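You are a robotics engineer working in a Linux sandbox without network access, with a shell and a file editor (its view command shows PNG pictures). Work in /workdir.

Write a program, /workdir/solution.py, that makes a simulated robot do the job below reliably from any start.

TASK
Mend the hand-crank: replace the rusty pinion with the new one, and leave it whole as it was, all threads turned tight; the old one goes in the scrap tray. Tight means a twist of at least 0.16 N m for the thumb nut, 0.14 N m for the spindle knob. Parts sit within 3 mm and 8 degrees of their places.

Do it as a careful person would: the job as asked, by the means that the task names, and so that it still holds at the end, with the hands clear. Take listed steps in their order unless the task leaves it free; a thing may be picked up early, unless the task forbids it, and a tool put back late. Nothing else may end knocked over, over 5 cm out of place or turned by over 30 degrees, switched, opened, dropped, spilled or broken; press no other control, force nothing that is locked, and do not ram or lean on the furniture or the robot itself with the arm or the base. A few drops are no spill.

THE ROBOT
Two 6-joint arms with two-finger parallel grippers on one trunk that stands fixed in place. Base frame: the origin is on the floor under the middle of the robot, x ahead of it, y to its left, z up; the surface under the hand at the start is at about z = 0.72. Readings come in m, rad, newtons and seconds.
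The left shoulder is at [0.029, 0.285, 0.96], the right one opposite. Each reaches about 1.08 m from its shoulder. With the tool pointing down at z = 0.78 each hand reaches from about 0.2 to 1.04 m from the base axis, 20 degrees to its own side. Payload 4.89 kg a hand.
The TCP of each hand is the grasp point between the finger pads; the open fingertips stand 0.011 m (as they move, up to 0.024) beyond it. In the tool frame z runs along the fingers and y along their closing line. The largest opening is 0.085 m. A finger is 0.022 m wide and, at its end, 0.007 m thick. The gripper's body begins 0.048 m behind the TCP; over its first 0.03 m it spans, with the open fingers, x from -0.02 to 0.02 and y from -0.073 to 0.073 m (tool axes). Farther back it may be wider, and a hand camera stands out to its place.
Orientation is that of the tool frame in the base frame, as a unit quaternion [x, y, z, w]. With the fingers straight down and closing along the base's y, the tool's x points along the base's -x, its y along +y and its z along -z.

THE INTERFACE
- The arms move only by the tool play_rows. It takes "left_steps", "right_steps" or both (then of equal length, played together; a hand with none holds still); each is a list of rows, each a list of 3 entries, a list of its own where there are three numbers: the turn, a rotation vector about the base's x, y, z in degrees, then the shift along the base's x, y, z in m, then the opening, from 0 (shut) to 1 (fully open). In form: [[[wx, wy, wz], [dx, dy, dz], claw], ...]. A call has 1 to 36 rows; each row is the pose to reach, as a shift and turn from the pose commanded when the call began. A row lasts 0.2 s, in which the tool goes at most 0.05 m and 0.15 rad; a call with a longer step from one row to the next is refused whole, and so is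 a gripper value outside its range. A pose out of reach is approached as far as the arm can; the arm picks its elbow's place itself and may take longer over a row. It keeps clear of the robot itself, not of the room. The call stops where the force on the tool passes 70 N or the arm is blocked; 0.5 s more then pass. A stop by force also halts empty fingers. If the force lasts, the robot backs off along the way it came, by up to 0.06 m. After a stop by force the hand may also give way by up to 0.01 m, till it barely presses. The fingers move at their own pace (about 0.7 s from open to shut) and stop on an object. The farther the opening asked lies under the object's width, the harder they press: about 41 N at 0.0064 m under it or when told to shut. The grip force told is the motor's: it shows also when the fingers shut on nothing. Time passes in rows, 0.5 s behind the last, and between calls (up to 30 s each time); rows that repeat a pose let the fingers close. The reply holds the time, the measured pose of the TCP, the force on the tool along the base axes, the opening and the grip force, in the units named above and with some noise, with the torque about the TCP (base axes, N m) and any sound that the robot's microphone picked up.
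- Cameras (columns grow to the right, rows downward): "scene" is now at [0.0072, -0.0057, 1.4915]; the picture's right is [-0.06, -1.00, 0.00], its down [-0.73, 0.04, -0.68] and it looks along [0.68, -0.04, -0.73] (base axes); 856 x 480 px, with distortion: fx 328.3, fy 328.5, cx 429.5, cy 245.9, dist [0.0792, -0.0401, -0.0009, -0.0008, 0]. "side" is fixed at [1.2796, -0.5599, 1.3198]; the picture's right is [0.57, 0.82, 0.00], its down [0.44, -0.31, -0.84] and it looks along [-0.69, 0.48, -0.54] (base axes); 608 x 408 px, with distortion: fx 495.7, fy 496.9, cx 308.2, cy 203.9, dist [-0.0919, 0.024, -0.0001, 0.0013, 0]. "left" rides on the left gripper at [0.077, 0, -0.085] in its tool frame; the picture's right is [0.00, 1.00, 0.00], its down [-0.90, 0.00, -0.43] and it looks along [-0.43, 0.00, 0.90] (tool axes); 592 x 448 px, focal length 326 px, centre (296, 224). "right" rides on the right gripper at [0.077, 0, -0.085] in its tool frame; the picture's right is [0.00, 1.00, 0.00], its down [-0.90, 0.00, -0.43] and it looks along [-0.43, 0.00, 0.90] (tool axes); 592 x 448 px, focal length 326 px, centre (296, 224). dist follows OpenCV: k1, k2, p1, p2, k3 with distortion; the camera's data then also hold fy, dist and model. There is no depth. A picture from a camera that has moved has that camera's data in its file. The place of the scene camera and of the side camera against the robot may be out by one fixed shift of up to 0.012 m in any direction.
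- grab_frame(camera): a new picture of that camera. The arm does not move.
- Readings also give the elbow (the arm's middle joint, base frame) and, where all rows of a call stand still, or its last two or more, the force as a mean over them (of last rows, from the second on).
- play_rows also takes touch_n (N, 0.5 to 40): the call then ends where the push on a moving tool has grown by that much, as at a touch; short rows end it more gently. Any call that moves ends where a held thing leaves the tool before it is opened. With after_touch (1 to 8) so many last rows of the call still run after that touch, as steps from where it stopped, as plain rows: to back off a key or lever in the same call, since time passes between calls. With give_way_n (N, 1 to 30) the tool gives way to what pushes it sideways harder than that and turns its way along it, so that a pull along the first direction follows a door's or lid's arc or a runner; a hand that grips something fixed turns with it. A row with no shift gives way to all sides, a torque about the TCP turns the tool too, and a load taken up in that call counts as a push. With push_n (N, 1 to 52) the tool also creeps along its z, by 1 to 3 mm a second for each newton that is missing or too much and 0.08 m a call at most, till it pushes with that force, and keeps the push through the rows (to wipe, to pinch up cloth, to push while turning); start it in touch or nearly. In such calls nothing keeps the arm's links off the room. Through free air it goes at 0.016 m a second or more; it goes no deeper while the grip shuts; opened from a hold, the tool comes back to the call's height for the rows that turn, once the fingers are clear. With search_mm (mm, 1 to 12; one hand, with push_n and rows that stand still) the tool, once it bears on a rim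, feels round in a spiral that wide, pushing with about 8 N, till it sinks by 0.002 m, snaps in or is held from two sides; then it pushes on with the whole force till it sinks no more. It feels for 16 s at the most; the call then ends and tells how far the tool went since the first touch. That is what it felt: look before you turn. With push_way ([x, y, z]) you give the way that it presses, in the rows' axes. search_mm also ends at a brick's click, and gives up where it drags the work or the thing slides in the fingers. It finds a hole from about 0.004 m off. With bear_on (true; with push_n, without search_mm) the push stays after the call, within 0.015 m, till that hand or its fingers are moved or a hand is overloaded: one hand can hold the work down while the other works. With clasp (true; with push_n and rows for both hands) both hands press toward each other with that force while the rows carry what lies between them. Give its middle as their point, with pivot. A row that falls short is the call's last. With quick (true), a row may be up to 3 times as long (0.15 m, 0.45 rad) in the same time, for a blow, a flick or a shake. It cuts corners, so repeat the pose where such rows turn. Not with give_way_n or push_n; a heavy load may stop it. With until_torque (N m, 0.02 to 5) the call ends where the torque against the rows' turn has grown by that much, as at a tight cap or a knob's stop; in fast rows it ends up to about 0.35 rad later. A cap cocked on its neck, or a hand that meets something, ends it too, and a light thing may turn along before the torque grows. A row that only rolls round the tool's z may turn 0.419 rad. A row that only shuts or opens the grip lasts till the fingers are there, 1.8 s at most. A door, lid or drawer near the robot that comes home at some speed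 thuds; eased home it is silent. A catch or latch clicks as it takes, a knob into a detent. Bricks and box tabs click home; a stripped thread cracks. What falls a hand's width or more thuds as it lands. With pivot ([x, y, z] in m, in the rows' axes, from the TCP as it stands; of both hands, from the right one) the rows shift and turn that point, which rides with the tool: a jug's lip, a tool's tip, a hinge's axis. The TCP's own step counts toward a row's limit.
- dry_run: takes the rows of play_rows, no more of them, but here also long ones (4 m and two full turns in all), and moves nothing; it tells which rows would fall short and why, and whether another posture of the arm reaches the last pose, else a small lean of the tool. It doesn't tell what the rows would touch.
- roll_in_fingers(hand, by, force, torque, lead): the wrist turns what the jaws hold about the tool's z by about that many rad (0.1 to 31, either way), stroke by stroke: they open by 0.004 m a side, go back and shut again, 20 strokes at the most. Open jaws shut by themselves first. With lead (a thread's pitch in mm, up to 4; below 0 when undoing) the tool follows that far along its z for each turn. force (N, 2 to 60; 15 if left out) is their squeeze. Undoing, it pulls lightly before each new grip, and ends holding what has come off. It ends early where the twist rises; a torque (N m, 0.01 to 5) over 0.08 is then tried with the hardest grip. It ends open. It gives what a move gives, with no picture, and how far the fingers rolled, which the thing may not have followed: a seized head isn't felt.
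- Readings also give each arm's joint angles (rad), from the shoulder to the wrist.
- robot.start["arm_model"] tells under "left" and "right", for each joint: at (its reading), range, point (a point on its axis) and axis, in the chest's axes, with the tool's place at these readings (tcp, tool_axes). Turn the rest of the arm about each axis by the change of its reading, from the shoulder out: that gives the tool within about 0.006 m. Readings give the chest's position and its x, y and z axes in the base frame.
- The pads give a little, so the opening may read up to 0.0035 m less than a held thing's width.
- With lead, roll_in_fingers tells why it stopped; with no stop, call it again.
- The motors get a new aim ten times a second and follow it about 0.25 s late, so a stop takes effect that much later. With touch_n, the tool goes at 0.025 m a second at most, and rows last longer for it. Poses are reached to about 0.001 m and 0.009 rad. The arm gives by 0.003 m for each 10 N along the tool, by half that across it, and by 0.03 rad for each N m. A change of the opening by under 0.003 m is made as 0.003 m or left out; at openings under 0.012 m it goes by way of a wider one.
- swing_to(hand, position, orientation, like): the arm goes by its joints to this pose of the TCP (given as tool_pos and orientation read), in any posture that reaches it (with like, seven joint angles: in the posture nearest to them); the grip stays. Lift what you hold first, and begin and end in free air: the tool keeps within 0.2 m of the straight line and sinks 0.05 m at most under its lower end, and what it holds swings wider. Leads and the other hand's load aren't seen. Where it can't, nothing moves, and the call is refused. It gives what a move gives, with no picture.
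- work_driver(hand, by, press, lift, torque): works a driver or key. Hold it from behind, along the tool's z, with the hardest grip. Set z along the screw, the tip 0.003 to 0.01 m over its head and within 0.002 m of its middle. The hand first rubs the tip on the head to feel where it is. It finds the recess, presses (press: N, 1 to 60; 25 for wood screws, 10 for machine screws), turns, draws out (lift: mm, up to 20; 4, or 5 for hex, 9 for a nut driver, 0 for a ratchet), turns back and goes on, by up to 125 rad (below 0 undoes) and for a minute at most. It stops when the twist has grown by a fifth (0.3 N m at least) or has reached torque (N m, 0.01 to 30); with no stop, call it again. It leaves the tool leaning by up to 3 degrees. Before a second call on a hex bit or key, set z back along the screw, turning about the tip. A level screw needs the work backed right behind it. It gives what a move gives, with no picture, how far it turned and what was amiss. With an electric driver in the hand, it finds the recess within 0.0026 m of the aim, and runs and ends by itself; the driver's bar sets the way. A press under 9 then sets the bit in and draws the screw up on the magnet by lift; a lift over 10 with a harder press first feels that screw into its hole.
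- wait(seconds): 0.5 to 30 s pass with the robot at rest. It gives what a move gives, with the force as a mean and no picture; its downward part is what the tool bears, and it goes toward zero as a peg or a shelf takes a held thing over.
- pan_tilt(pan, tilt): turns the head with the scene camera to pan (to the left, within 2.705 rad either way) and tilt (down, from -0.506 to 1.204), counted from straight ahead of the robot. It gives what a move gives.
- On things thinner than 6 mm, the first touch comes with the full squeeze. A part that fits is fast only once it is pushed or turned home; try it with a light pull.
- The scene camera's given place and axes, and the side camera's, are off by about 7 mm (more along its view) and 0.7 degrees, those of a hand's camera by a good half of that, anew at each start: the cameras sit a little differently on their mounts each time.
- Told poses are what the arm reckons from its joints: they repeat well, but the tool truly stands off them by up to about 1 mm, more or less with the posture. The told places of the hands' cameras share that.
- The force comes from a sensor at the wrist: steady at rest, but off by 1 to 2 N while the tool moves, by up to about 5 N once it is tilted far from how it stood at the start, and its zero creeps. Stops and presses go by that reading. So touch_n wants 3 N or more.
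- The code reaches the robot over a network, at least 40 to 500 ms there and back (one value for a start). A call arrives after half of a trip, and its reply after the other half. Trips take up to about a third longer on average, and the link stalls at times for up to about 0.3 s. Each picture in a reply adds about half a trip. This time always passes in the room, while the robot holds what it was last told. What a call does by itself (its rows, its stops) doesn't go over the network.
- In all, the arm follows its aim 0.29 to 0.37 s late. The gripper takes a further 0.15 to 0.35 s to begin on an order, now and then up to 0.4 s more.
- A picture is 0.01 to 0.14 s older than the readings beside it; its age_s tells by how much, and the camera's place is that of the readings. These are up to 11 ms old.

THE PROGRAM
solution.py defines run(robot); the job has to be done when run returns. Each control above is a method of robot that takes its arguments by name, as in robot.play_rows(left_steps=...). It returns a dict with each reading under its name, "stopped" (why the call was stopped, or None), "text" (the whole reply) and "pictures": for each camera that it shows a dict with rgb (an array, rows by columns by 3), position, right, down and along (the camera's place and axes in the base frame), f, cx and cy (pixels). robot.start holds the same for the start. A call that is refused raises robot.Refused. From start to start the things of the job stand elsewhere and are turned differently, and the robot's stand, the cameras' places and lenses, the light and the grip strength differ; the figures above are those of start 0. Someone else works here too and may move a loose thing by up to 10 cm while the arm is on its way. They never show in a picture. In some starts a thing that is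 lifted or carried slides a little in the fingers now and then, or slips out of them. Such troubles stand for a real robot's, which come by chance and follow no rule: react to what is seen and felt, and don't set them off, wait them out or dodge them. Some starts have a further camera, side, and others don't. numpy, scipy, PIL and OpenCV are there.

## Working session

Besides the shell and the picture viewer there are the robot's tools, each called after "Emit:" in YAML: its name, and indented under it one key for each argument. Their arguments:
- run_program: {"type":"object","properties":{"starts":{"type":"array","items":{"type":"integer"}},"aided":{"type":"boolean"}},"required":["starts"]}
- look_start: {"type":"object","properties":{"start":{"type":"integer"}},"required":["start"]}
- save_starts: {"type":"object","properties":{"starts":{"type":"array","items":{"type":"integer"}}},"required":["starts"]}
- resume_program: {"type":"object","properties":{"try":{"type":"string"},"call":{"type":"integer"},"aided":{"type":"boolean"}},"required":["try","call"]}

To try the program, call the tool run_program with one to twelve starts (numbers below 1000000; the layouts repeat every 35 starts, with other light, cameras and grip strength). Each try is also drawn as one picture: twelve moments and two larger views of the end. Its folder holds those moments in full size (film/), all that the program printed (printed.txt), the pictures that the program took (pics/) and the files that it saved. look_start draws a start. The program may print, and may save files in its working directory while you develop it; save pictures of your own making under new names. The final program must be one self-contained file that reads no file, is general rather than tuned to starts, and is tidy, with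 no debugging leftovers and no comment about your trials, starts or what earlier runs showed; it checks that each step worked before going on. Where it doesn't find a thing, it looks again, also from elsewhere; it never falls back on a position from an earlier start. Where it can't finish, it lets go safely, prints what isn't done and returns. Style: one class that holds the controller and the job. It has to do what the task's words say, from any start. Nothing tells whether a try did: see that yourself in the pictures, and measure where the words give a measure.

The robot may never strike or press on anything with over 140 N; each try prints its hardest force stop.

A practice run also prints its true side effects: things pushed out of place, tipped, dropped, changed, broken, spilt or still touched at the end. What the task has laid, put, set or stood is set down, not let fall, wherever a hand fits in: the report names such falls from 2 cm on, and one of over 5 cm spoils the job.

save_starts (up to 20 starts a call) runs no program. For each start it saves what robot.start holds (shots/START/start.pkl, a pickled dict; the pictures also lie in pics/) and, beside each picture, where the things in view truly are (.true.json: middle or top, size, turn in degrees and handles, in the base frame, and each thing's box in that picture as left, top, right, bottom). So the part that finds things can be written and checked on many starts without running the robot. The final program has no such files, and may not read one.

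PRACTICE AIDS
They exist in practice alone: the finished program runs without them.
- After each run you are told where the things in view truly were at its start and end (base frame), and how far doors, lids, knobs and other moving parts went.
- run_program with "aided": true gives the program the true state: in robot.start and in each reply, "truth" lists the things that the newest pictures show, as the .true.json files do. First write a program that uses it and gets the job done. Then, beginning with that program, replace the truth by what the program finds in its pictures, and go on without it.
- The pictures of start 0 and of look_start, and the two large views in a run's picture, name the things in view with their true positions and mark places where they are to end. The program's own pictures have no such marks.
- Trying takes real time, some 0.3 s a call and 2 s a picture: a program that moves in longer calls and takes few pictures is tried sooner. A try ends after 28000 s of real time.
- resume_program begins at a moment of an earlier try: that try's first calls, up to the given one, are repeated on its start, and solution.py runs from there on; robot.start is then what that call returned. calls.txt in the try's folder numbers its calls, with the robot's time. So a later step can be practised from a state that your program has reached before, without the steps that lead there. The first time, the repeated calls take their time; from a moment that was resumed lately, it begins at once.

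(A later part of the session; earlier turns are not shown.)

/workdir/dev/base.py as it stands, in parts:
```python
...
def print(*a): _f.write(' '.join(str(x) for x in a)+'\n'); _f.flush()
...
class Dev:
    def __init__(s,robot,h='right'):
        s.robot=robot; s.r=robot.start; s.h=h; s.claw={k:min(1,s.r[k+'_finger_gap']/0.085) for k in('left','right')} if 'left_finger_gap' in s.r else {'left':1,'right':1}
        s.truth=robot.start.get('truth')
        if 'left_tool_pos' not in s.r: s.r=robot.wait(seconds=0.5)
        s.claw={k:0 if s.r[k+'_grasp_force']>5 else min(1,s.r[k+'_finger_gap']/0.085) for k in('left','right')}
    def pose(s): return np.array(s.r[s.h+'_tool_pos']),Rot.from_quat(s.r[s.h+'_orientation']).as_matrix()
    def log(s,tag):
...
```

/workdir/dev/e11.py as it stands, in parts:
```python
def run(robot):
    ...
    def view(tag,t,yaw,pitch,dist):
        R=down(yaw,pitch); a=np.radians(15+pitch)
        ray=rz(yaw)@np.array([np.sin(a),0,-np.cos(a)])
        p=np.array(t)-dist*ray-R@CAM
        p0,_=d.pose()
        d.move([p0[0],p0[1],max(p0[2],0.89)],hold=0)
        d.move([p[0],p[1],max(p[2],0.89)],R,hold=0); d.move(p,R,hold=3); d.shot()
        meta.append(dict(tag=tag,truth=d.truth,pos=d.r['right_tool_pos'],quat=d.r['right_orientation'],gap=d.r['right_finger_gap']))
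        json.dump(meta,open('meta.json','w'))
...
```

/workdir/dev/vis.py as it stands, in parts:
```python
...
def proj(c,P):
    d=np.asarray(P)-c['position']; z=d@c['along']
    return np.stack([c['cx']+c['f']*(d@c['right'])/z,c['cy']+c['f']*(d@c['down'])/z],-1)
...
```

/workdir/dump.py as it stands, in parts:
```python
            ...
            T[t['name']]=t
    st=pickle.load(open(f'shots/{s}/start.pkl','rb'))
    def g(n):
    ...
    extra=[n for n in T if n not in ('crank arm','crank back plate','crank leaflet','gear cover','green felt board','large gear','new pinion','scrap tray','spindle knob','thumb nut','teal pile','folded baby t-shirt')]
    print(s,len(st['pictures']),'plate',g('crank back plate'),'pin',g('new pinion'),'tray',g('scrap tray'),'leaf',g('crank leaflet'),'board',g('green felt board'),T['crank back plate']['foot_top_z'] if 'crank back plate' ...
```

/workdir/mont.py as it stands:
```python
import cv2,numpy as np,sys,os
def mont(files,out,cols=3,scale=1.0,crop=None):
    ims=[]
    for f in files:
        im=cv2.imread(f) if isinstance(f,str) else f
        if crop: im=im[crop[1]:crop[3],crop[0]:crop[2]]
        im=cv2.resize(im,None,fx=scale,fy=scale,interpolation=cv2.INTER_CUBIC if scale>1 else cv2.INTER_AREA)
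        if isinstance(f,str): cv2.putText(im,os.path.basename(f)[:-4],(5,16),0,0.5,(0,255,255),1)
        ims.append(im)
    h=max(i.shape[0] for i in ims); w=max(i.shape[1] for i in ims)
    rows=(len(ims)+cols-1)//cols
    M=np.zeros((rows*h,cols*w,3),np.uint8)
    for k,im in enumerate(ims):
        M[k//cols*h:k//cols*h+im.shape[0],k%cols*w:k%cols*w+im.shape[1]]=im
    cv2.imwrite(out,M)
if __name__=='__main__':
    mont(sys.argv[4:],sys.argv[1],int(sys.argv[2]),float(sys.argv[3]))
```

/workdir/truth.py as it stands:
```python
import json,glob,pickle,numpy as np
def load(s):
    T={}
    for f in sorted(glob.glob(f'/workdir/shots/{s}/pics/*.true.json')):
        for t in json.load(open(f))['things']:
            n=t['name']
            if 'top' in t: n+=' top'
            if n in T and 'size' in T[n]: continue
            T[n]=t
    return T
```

View /workdir/m1.png

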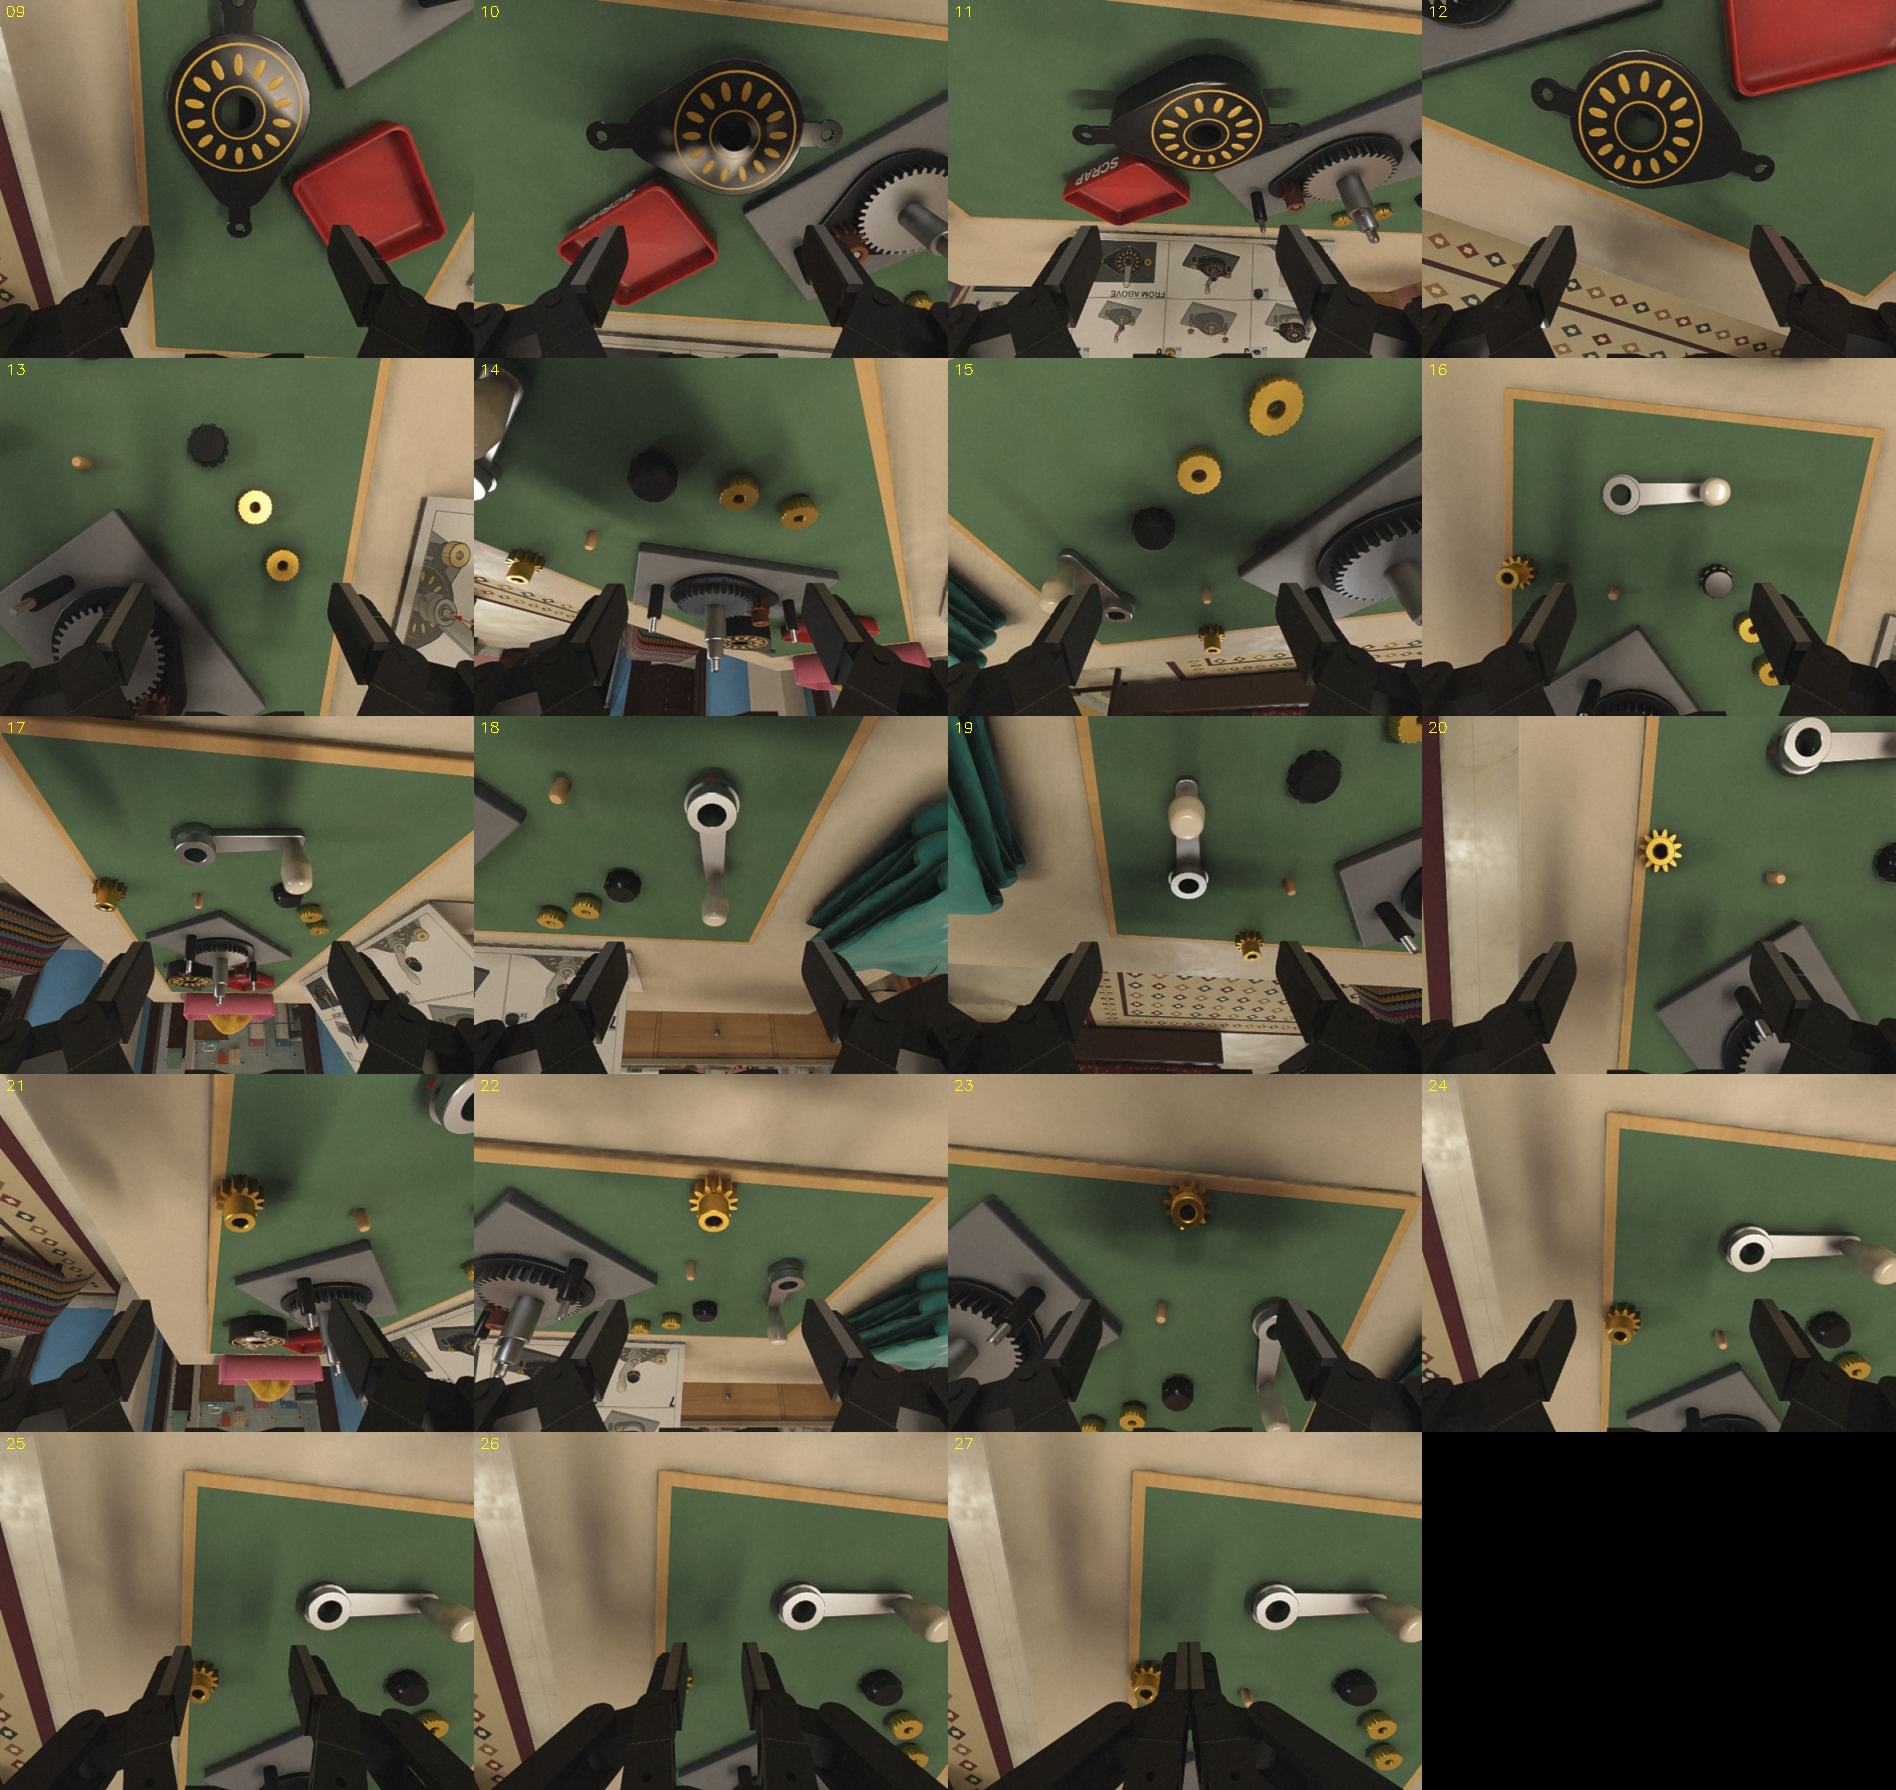

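```bash
cd /workdir; python3 - <<'E'
import pickle,numpy as np,cv2
from scipy.spatial.transform import Rotation as Rot
ims=[]
for s in range(35):
    d=pickle.load(open(f'shots/{s}/start.pkl','rb'))
    def yaw(h):
        R=Rot.from_quat(d[h+'_orientation']).as_matrix(); return round(np.degrees(np.arctan2(-R[1,0],-R[0,0]))), round(np.degrees(np.arccos(-R[2,2])))
    c=d['pictures']['scene']
    print(s,d['left_tool_pos'],yaw('left'),d['right_tool_pos'],yaw('right'),d['head pan, tilt'],np.round(c['position'],3),c['f'],c['rgb'].shape[:2],list(d['pictures']))
    im=cv2.resize(c['rgb'][:,:,::-1],(380,214),interpolation=cv2.INTER_AREA); cv2.putText(im,str(s),(4,18),0,0.6,(0,255,255),2); ims.append(im)
cv2.imwrite('m0.png',np.vstack([np.hstack(ims[i*5:i*5+5]) for i in range(7)]))
print(d.keys()); print({k:v for k,v in c.items() if k!='rgb'}); print(d['arm_model'])
E
```

```text
0 [0.6578, 0.1466, 1.0216] (0, 0) [0.4977, -0.2579, 1.0942] (0, 0) [-0.061, 0.82] [ 0.007 -0.006  1.492] 328.3 (480, 856) ['scene', 'right', 'left', 'side']
1 [0.5525, 0.0966, 1.0291] (0, 0) [0.6289, -0.3817, 1.0669] (0, 0) [-0.232, 0.833] [ 0.004 -0.021  1.49 ] 332.9 (480, 856) ['scene', 'right', 'left', 'side']
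2 [0.5827, 0.2428, 1.0111] (0, 0) [0.6725, -0.2652, 1.0273] (0, 0) [0.073, 0.759] [0.011 0.007 1.497] 330.9 (480, 856) ['scene', 'right', 'left', 'side']
3 [0.6779, 0.2582, 1.0436] (0, 0) [0.5789, -0.26, 1.0745] (0, 0) [-0.175, 0.822] [ 0.006 -0.016  1.491] 340.6 (480, 856) ['scene', 'right', 'left', 'side']
4 [0.5391, 0.154, 1.0698] (0, 0) [0.5943, -0.2157, 1.0699] (0, 0) [-0.096, 0.754] [ 0.011 -0.009  1.498] 329.9 (480, 856) ['scene', 'right', 'left', 'side']
5 [0.658, 0.3972, 1.0816] (0, 0) [0.5519, -0.1001, 1.008] (0, 0) [0.166, 0.789] [0.008 0.016 1.494] 376.1 (480, 856) ['scene', 'right', 'left', 'side']
6 [0.5461, 0.1258, 1.0505] (0, 0) [0.5858, -0.3407, 1.0372] (0, 0) [-0.117, 0.735] [ 0.012 -0.012  1.5  ] 335.5 (480, 856) ['scene', 'right', 'left', 'side']
7 [0.6683, 0.181, 1.0177] (0, 0) [0.6637, -0.3753, 1.0728] (0, 0) [-0.553, 0.651] [ 0.002 -0.054  1.508] 346.6 (480, 856) ['scene', 'right', 'left', 'side']
8 [0.5776, 0.1754, 1.0393] (0, 0) [0.6721, -0.4119, 1.0766] (0, 0) [0.009, 0.803] [8.000e-03 1.000e-03 1.493e+00] 334.1 (480, 856) ['scene', 'right', 'left', 'side']
9 [0.6605, 0.1398, 1.0072] (0, 0) [0.5978, -0.2825, 1.0575] (0, 0) [-0.134, 0.763] [ 0.01  -0.013  1.497] 372.4 (480, 856) ['scene', 'right', 'left', 'side']
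10 [0.5554, 0.3585, 1.0726] (0, 0) [0.5496, -0.1131, 1.0591] (0, 0) [0.093, 0.728] [0.012 0.009 1.5  ] 367.0 (480, 856) ['scene', 'right', 'left', 'side']
11 [0.611, 0.2928, 1.0899] (0, 0) [0.5109, -0.2302, 1.0263] (0, 0) [-0.115, 0.836] [ 0.006 -0.011  1.49 ] 358.9 (480, 856) ['scene', 'right', 'left', 'side']
12 [0.6806, 0.3061, 1.0621] (0, 0) [0.5303, -0.1814, 1.0673] (0, 0) [0.093, 0.764] [0.01  0.009 1.497] 335.8 (480, 856) ['scene', 'right', 'left', 'side']
13 [0.6294, 0.2537, 1.0194] (0, 0) [0.5338, -0.1707, 0.9893] (0, 0) [0.009, 0.798] [9.000e-03 1.000e-03 1.494e+00] 330.6 (480, 856) ['scene', 'right', 'left', 'side']
14 [0.5536, 0.0891, 1.0962] (0, 0) [0.5313, -0.4801, 0.9944] (0, 0) [-0.11, 0.805] [ 0.008 -0.01   1.493] 337.1 (480, 856) ['scene', 'right', 'left', 'side']
15 [0.5297, 0.3976, 1.0579] (0, 0) [0.5554, -0.079, 1.0535] (0, 0) [0.257, 0.787] [0.006 0.024 1.495] 336.2 (480, 856) ['scene', 'right', 'left', 'side']
16 [0.5397, 0.3082, 1.0435] (0, 0) [0.5229, -0.202, 1.0743] (0, 0) [-0.031, 0.695] [ 0.015 -0.003  1.504] 374.9 (480, 856) ['scene', 'right', 'left', 'side']
17 [0.6926, 0.3096, 1.0134] (0, 0) [0.5713, -0.2454, 1.0127] (0, 0) [0.009, 0.808] [8.000e-03 1.000e-03 1.493e+00] 376.9 (480, 856) ['scene', 'right', 'left', 'side']
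18 [0.5257, 0.1944, 1.083] (0, 0) [0.6192, -0.3849, 1.0225] (0, 0) [-0.138, 0.815] [ 0.007 -0.013  1.492] 328.9 (480, 856) ['scene', 'right', 'left', 'side']
19 [0.647, 0.3488, 1.063] (0, 0) [0.5042, -0.244, 1.0956] (0, 0) [0.079, 0.738] [0.012 0.008 1.499] 351.7 (480, 856) ['scene', 'right', 'left', 'side']
20 [0.6057, 0.2524, 1.0726] (0, 0) [0.6118, -0.2769, 1.0548] (0, 0) [0.003, 0.627] [0.018 0.    1.511] 377.8 (480, 856) ['scene', 'right', 'left', 'side']
21 [0.6871, 0.3411, 1.0087] (0, 0) [0.6498, -0.2657, 1.0008] (0, 0) [-0.176, 0.845] [ 0.004 -0.016  1.489] 333.2 (480, 856) ['scene', 'right', 'left', 'side']
22 [0.5977, 0.2938, 1.0956] (0, 0) [0.6449, -0.2698, 1.0688] (0, 0) [0.12, 0.827] [0.006 0.011 1.491] 328.3 (480, 856) ['scene', 'right', 'left', 'side']
23 [0.6459, 0.3086, 1.0186] (0, 0) [0.5694, -0.2481, 1.0806] (0, 0) [-0.138, 0.756] [ 0.01  -0.013  1.498] 346.6 (480, 856) ['scene', 'right', 'left', 'side']
24 [0.5444, 0.1327, 0.9963] (0, 0) [0.7079, -0.3612, 1.0138] (0, 0) [-0.211, 0.756] [ 0.009 -0.02   1.498] 347.1 (480, 856) ['scene', 'right', 'left', 'side']
25 [0.5262, 0.191, 0.9902] (0, 0) [0.587, -0.2281, 0.987] (0, 0) [0.014, 0.771] [1.000e-02 1.000e-03 1.496e+00] 345.1 (480, 856) ['scene', 'right', 'left', 'side']
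26 [0.6039, 0.2272, 1.0855] (0, 0) [0.5355, -0.1657, 1.0083] (0, 0) [-0.003, 0.843] [ 0.006 -0.     1.489] 340.8 (480, 856) ['scene', 'right', 'left', 'side']
27 [0.5241, 0.1989, 1.0508] (0, 0) [0.6857, -0.3001, 0.9999] (0, 0) [0.01, 0.764] [1.100e-02 1.000e-03 1.497e+00] 336.5 (480, 856) ['scene', 'right', 'left', 'side']
28 [0.6389, 0.226, 1.0092] (0, 0) [0.6122, -0.3509, 1.0382] (0, 0) [-0.218, 0.796] [ 0.007 -0.021  1.494] 347.2 (480, 856) ['scene', 'right', 'left', 'side']
29 [0.5499, 0.1107, 1.0786] (0, 0) [0.6466, -0.3956, 1.0243] (0, 0) [-0.122, 0.852] [ 0.005 -0.011  1.489] 336.2 (480, 856) ['scene', 'right', 'left', 'side']
30 [0.6183, 0.155, 1.0652] (0, 0) [0.5321, -0.3445, 1.0689] (0, 0) [-0.215, 0.794] [ 0.007 -0.02   1.494] 342.3 (480, 856) ['scene', 'right', 'left', 'side']
31 [0.5401, 0.1512, 1.0673] (0, 0) [0.5202, -0.2078, 1.0513] (0, 0) [-0.136, 0.77] [ 0.01  -0.013  1.496] 343.5 (480, 856) ['scene', 'right', 'left', 'side']
32 [0.5493, 0.232, 1.0845] (0, 0) [0.5434, -0.2422, 1.0722] (0, 0) [0.075, 0.773] [0.01  0.007 1.496] 332.3 (480, 856) ['scene', 'right', 'left', 'side']
33 [0.602, 0.1696, 1.0641] (0, 0) [0.4764, -0.3585, 1.0415] (0, 0) [-0.161, 0.792] [ 0.008 -0.015  1.494] 399.3 (480, 856) ['scene', 'right', 'left', 'side']
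34 [0.6132, 0.1789, 1.0808] (0, 0) [0.5481, -0.2276, 1.0697] (0, 0) [-0.161, 0.794] [ 0.008 -0.015  1.494] 333.3 (480, 856) ['scene', 'right', 'left', 'side']
dict_keys(['stopped', 'text', 'clock', 'left_tool_pos', 'left_orientation', 'left_contact_force', 'left_torque', 'left_finger_gap', 'left_grasp_force', 'left_joint angles', 'left_elbow', 'right_tool_pos', 'right_orientation', 'right_contact_force', 'right_torque', 'right_finger_gap', 'right_grasp_force', 'right_joint angles', 'right_elbow', 'chest position', 'chest axes', 'head pan, tilt', 'pictures', 'arm_model'])
{'position': array([ 0.0078, -0.0152,  1.4939]), 'right': array([-0.1598, -0.9871,  0.    ]), 'down': array([-0.7044,  0.114 , -0.7006]), 'along': array([ 0.6916, -0.112 , -0.7135]), 'f': 333.3, 'cx': 429.5, 'cy': 245.9, 'fy': 333.5, 'dist': array([ 0.0792, -0.0401, -0.0009, -0.0008,  0.    ]), 'model': 'radial', 'age_s': 0.038}
{'left': {'at': [0.1871, 0.23544, 0.00017, 1.46451, 1.70135, 1.5708, 0.18658], 'range': [[-2.96706, 2.96706], [-1.65806, 1.95477], [0.0, 0.0], [0.03491, 2.86234], [-1.15192, 4.76475], [-2.96706, 2.96706], [-3.05433, 3.05433]], 'point': [[0.06, 0.42, 0.0], [0.0343, 0.2844, 0.0], [0.0343, 0.2844, 0.0], [0.1561, 0.3947, 0.4133], [0.538, 0.3224, 0.3628], [0.5144, 0.1976, 0.3628], [0.6128, 0.179, 0.2629]], 'axis': [[0.0, 0.0, -1.0], [0.186, 0.9825, 0.0], [0.0, 0.0, 0.0], [0.186, 0.9825, 0.0], [-0.186, -0.9825, 0.0], [0.9825, -0.186, 0.0014], [-0.0014, 0.0003, 1.0]], 'slides': [False, False, False, False, False, False, False], 'tcp': [0.613, 0.1789, 0.1209], 'tool_axes': [[-1.0, 0.0006, -0.0014], [0.0006, 1.0, -0.0003], [0.0014, -0.0003, -1.0]]}, 'right': {'at': [0.11764, 0.05184, 0.0, 1.70554, 1.75755, 1.57062, 0.11816], 'range': [[-2.96706, 2.96706], [-1.65806, 1.95477], [0.0, 0.0],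 [0.03491, 2.86234], [-1.15192, 4.76475], [-2.96706, 2.96706], [-3.05433, 3.05433]], 'point': [[0.06, -0.42, 0.0], [0.0438, -0.283, 0.0], [0.0438, -0.283, 0.0], [0.0811, -0.4105, 0.4244], [0.4636, -0.3653, 0.3517], [0.4487, -0.2392, 0.3517], [0.548, -0.2274, 0.2518]], 'axis': [[0.0, 0.0, 1.0], [-0.1173, 0.9931, 0.0], [0.0, 0.0, 0.0], [-0.1173, 0.9931, 0.0], [0.1173, -0.9931, 0.0], [-0.9931, -0.1173, -0.0003], [0.0003, 0.0002, -1.0]], 'slides': [False, False, False, False, False, False, False], 'tcp': [0.5481, -0.2274, 0.1097], 'tool_axes': [[-1.0, 0.0006, -0.0003], [0.0006, 1.0, 0.0002], [0.0003, 0.0002, -1.0]]}}
```

View /workdir/m0.png

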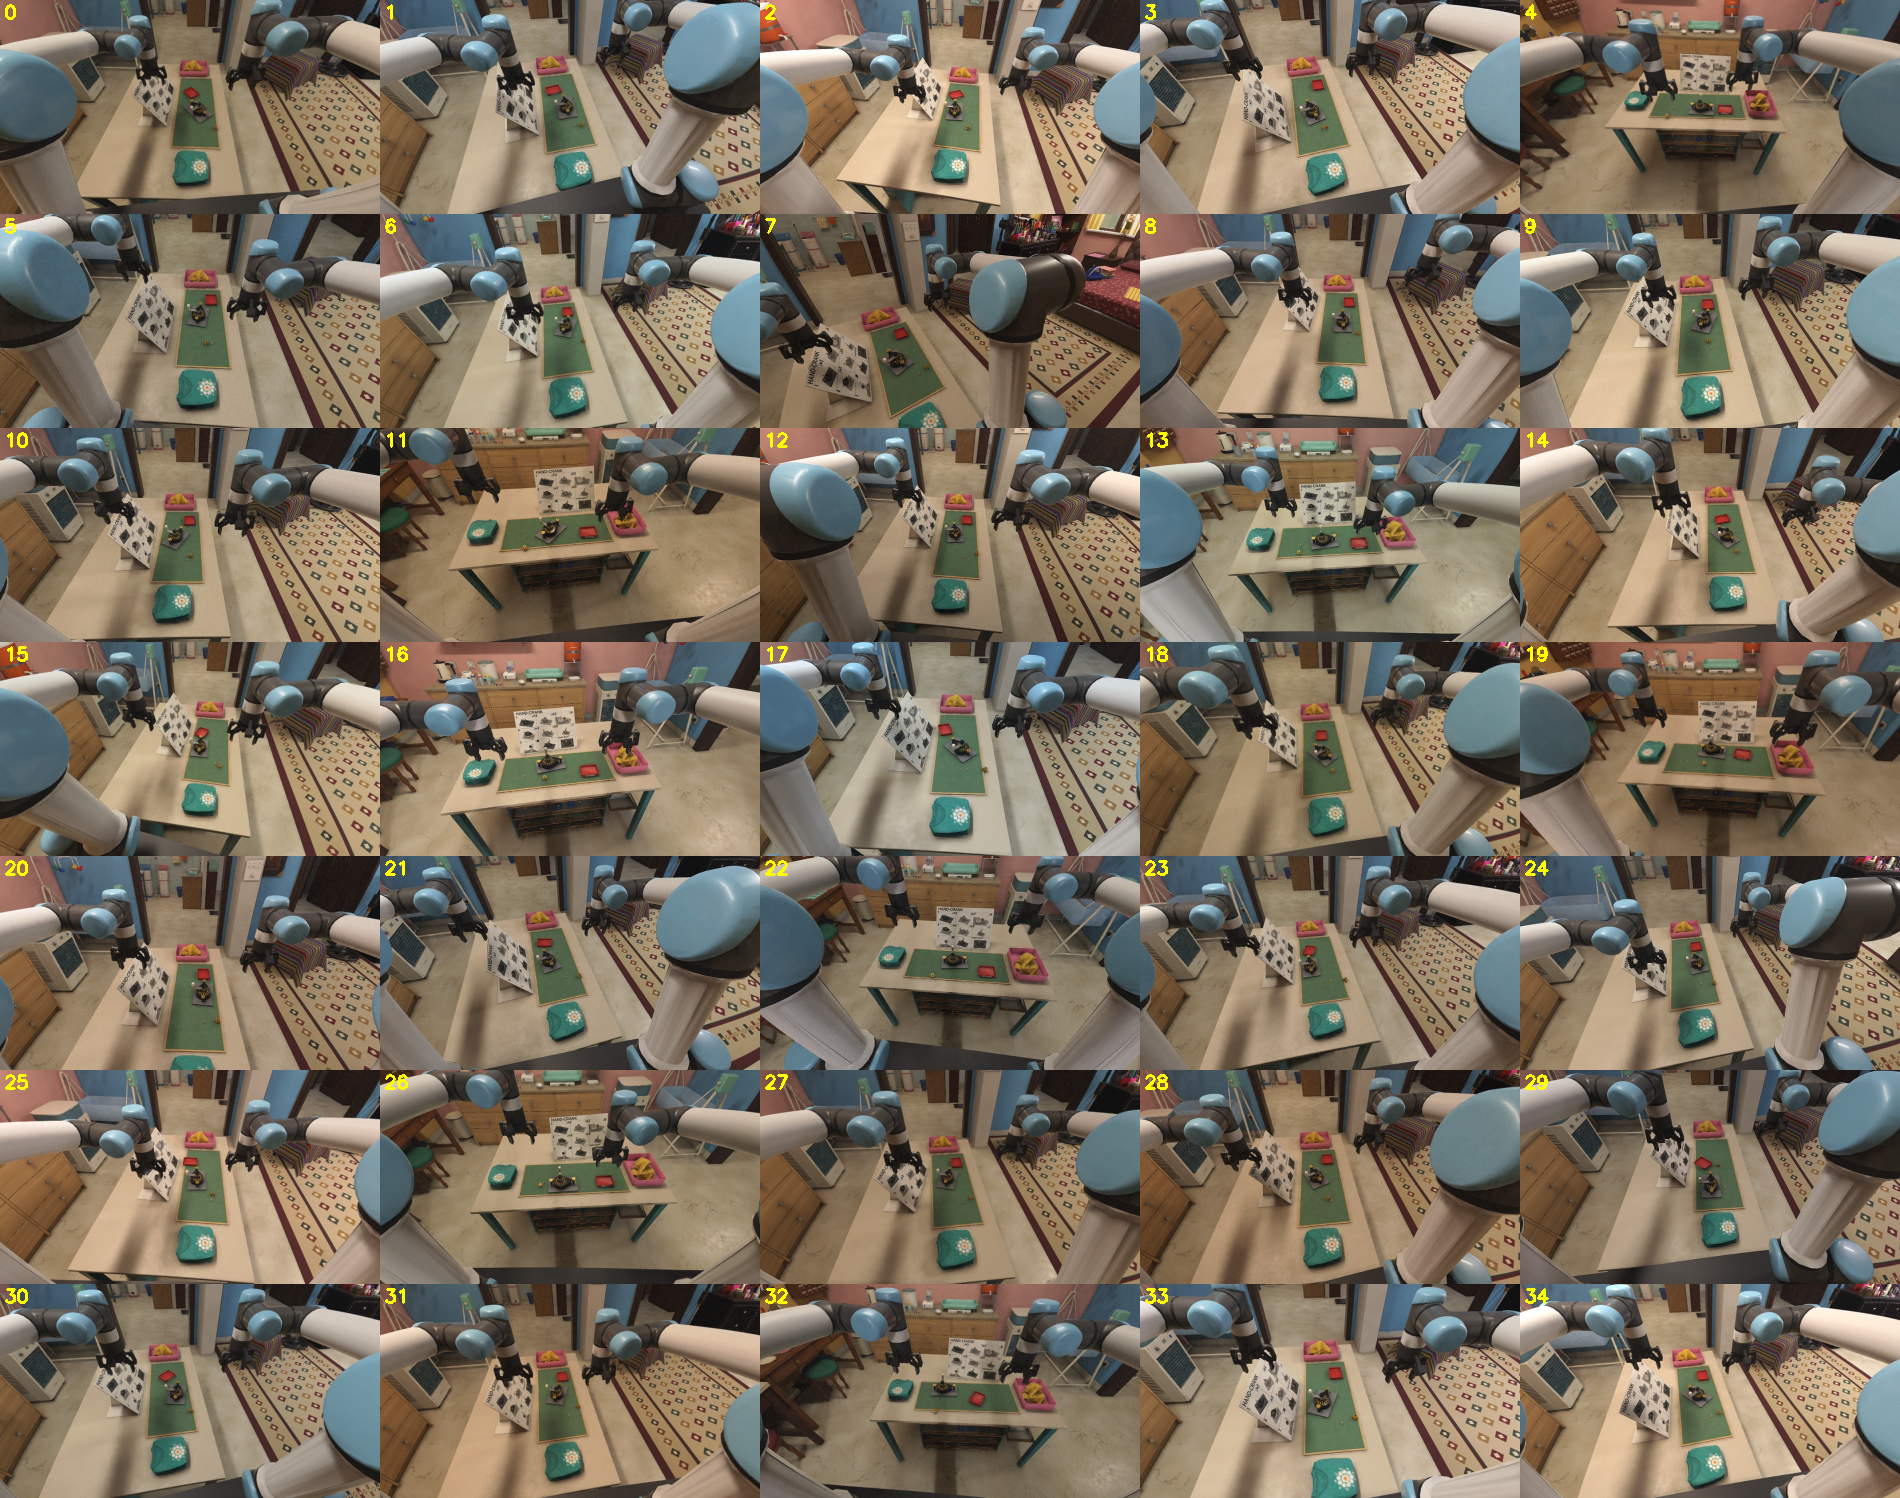

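```bash
cd /workdir; python3 - <<'E'
import truth,numpy as np
for s in range(40):
    T=truth.load(s)
    t=T['new pinion']; p=T['crank back plate']; l=T.get('crank leaflet'); b=T.get('green felt board')
    rel=None
    if b:
        a=np.radians(b['yaw']); R=np.array([[np.cos(a),np.sin(a)],[-np.sin(a),np.cos(a)]])
        f=lambda q: np.round(R@(np.array(q['centre'][:2])-b['centre'][:2]),3)
        rel=(f(t),f(p),f(l) if l else None, l['yaw']-b['yaw'] if l else None)
    print(s,t['foot_top_z'],t['tilt'],p['foot_top_z'],p['tilt'],T['crank arm']['yaw']-p['yaw'],rel,[k for k in T if k not in('crank back plate','large gear','new pinion','gear cover','crank arm','thumb nut','spindle knob','crank leaflet','green felt board','teal pile')])
E
python3 mont.py m0.png 3 1.0 shots/{5,10,12,15,17,23}/pics/000_side.png
```

```text
0 [0.727, 0.75] 0 [0.727, 0.811] 0 0.0 (array([-0.21 , -0.128]), array([-0.062, -0.015]), array([0.012, 0.28 ]), -1.0) ['scrap tray top', 'scrap tray']
1 [0.727, 0.75] 0 [0.727, 0.811] 0 0.0 (array([-0.207, -0.091]), array([-0.043, -0.02 ]), array([-0.024,  0.286]), 5.0) ['scrap tray top', 'folded baby t-shirt']
2 [0.727, 0.75] 0 [0.727, 0.811] 0 0.0 (array([-0.186, -0.063]), array([-0.038,  0.047]), array([0.064, 0.292]), 1.0) ['scrap tray top', 'folded baby t-shirt']
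3 [0.727, 0.75] 0 [0.727, 0.811] 0 0.0 (array([-0.205, -0.029]), array([-0.063,  0.027]), array([-0.051,  0.29 ]), 6.0) ['scrap tray top']
4 [0.727, 0.75] 0 [0.727, 0.811] 0 0.0 None ['scrap tray top', 'scrap tray']
5 [0.727, 0.75] 0 [0.727, 0.811] 0 0.0 (array([-0.197, -0.02 ]), array([0.029, 0.028]), array([-0.061,  0.297]), 0.0) ['scrap tray top', 'folded baby t-shirt']
6 [0.727, 0.75] 0 [0.727, 0.811] 0 0.0 (array([-0.126, -0.125]), array([ 0.021, -0.029]), array([0.008, 0.276]), 2.0) ['scrap tray top', 'folded baby t-shirt']
7 [0.727, 0.75] 0 [0.727, 0.811] 0 0.0 (array([-0.183, -0.105]), array([-0.044,  0.036]), array([-0.013,  0.287]), -3.0) ['scrap tray top']
8 [0.727, 0.75] 0 [0.727, 0.811] 0 0.0 (array([-0.125, -0.104]), array([-0.024, -0.009]), array([0.104, 0.299]), -4.0) ['scrap tray top', 'folded baby t-shirt']
9 [0.727, 0.75] 0 [0.727, 0.811] 0 0.0 (array([-0.147, -0.036]), array([ 0.019, -0.025]), array([0.061, 0.287]), -4.0) ['scrap tray top', 'folded baby t-shirt']
10 [0.727, 0.75] 0 [0.727, 0.811] 0 0.0 None ['scrap tray top', 'folded baby t-shirt']
11 [0.727, 0.75] 0 [0.727, 0.811] 0 0.0 None ['scrap tray top', 'scrap tray', 'folded baby t-shirt']
12 [0.727, 0.75] 0 [0.727, 0.811] 0 0.0 None ['scrap tray top', 'folded baby t-shirt']
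13 [0.727, 0.75] 0 [0.727, 0.811] 0 0.0 (array([-0.205, -0.113]), array([-0.039, -0.028]), None, None) ['scrap tray top', 'scrap tray', 'folded baby t-shirt']
14 [0.727, 0.75] 0 [0.727, 0.811] 0 0.0 None ['scrap tray top']
15 [0.727, 0.75] 0 [0.727, 0.811] 0 0.0 None ['scrap tray top', 'folded baby t-shirt']
16 [0.727, 0.75] 0 [0.727, 0.811] 0 0.0 None ['scrap tray top', 'scrap tray', 'folded baby t-shirt']
17 [0.718, 0.754] 27 [0.727, 0.811] 0 0.0 (array([-0.194, -0.153]), array([-0.043, -0.013]), array([-0.007,  0.284]), -5.0) ['scrap tray top', 'folded baby t-shirt']
18 [0.727, 0.75] 0 [0.727, 0.811] 0 0.0 None ['scrap tray top']
19 [0.727, 0.75] 0 [0.727, 0.811] 0 0.0 None ['scrap tray top', 'folded baby t-shirt']
20 [0.727, 0.75] 0 [0.727, 0.811] 0 0.0 (array([-0.19 , -0.121]), array([ 0.009, -0.053]), array([-0.008,  0.285]), -2.0) ['scrap tray top']
21 [0.727, 0.75] 0 [0.727, 0.811] 0 0.0 (array([-0.212, -0.132]), array([-0.035,  0.041]), array([-0.057,  0.272]), 3.0) ['scrap tray top']
22 [0.727, 0.75] 0 [0.727, 0.811] 0 0.0 None ['scrap tray top', 'scrap tray', 'yellow baby t-shirt', 'pink washing basket', 'folded baby t-shirt']
23 [0.718, 0.755] 28 [0.727, 0.811] 0 0.0 None ['scrap tray top', 'folded baby t-shirt']
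24 [0.727, 0.75] 0 [0.727, 0.811] 0 0.0 (array([-0.205, -0.13 ]), array([-0.005, -0.046]), array([-0.033,  0.27 ]), 3.0) ['scrap tray top', 'folded baby t-shirt']
25 [0.727, 0.75] 0 [0.727, 0.811] 0 0.0 (array([-0.153, -0.063]), array([-0.029,  0.043]), array([-0.007,  0.297]), -2.0) ['scrap tray top', 'folded baby t-shirt']
26 [0.727, 0.75] 0 [0.727, 0.811] 0 0.0 (array([-0.218, -0.067]), array([-0.076, -0.069]), None, None) ['scrap tray top', 'scrap tray', 'folded baby t-shirt']
27 [0.727, 0.75] 0 [0.727, 0.811] 0 0.0 (array([-0.17 , -0.105]), array([0.018, 0.026]), array([-0.01 ,  0.301]), -11.0) ['scrap tray top', 'folded baby t-shirt']
28 [0.727, 0.75] 0 [0.727, 0.811] 0 0.0 (array([-0.181, -0.028]), array([0.01 , 0.036]), array([0.019, 0.282]), -1.0) ['scrap tray top']
29 [0.727, 0.75] 0 [0.727, 0.811] 0 0.0 (array([ 0.007, -0.026]), array([-0.177,  0.04 ]), array([0.045, 0.286]), -3.0) ['scrap tray top']
30 [0.727, 0.75] 0 [0.727, 0.811] 0 0.0 (array([-0.206, -0.126]), array([-0.049, -0.05 ]), array([0.03 , 0.282]), -2.0) ['scrap tray top', 'folded baby t-shirt']
31 [0.727, 0.75] 0 [0.727, 0.811] 0 0.0 None ['scrap tray top', 'folded baby t-shirt']
32 [0.718, 0.755] 31 [0.727, 0.811] 0 0.0 None ['scrap tray top', 'scrap tray', 'folded baby t-shirt']
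33 [0.727, 0.75] 0 [0.727, 0.811] 0 0.0 None ['scrap tray top']
34 [0.727, 0.75] 0 [0.727, 0.811] 0 0.0 (array([-0.182, -0.102]), array([-0.008,  0.013]), array([-0.071,  0.296]), -3.0) ['scrap tray top']
35 [0.727, 0.75] 0 [0.727, 0.811] 0 0.0 None ['scrap tray top']
36 [0.727, 0.75] 0 [0.727, 0.811] 0 0.0 (array([-0.207, -0.091]), array([-0.043, -0.02 ]), array([-0.024,  0.286]), 5.0) ['scrap tray top', 'scrap tray']
37 [0.727, 0.75] 0 [0.727, 0.811] 0 0.0 (array([-0.186, -0.063]), array([-0.038,  0.047]), array([0.065, 0.292]), 1.0) ['scrap tray top']
38 [0.727, 0.75] 0 [0.727, 0.811] 0 0.0 (array([-0.205, -0.029]), array([-0.063,  0.027]), array([-0.051,  0.29 ]), 6.0) ['scrap tray top', 'scrap tray']
39 [0.727, 0.75] 0 [0.727, 0.811] 0 0.0 None ['scrap tray top', 'yellow baby t-shirt', 'pink washing basket', 'scrap tray']
```

View /workdir/m0.png

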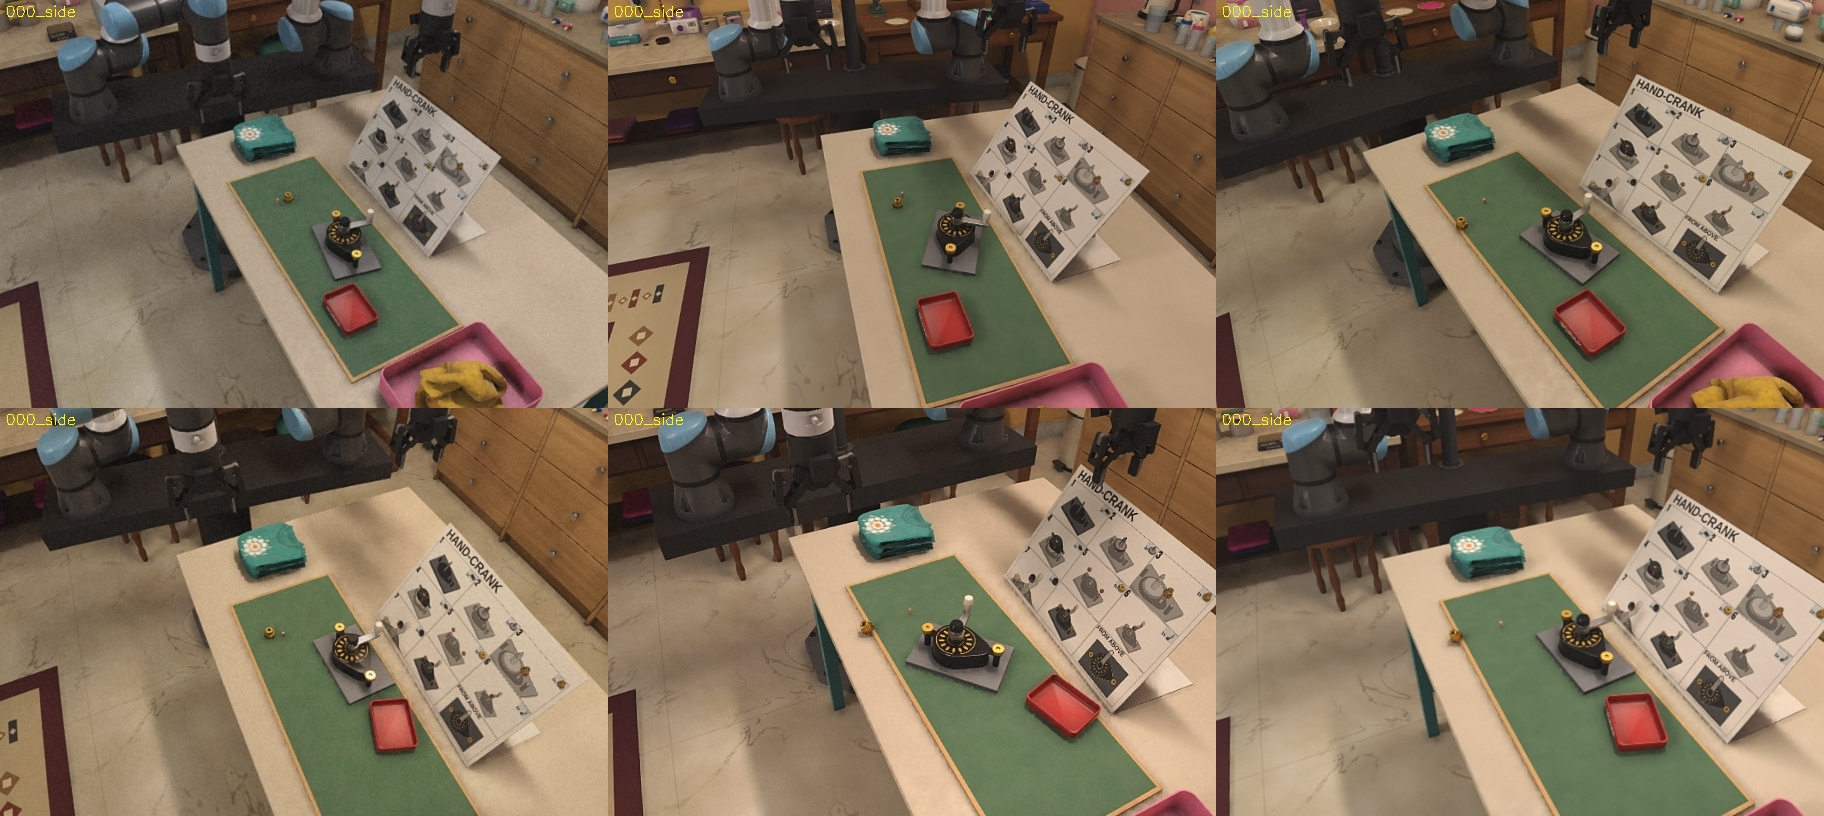

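```bash
cd /workdir
python3 - <<'E'
import cv2,numpy as np
def crop(i,x,y,r,s):
    im=cv2.imread(f'data/model/{i:02d}.png'); im=cv2.copyMakeBorder(im,100,100,100,100,0); x+=100;y+=100
    return cv2.resize(im[y-r:y+r,x-r:x+r],(s,s),interpolation=cv2.INTER_CUBIC)
L=[(20,298,168,40),(22,300,165,45),(21,300,165,45),(23,298,168,45),(13,318,186,35),(15,410,60,50),(14,330,168,35),(13,260,108,40),(19,458,75,45),(16,368,278,30),(18,298,115,55),(18,300,215,55),(17,245,160,45),(17,365,180,55),(16,310,170,95),(19,298,115,50)]
ims=[crop(*l,450) for l in L]
cv2.imwrite('m0.png',np.vstack([np.hstack(ims[i*4:i*4+4]) for i in range(4)]))
L=[(0,300,160,100),(1,300,170,100),(4,298,160,90),(3,298,150,90),(10,260,165,130),(11,350,140,110)]
ims=[crop(*l,620) for l in L]
cv2.imwrite('m1.png',np.vstack([np.hstack(ims[i*3:i*3+3]) for i in range(2)]))
E
```

```text
(no output)
```

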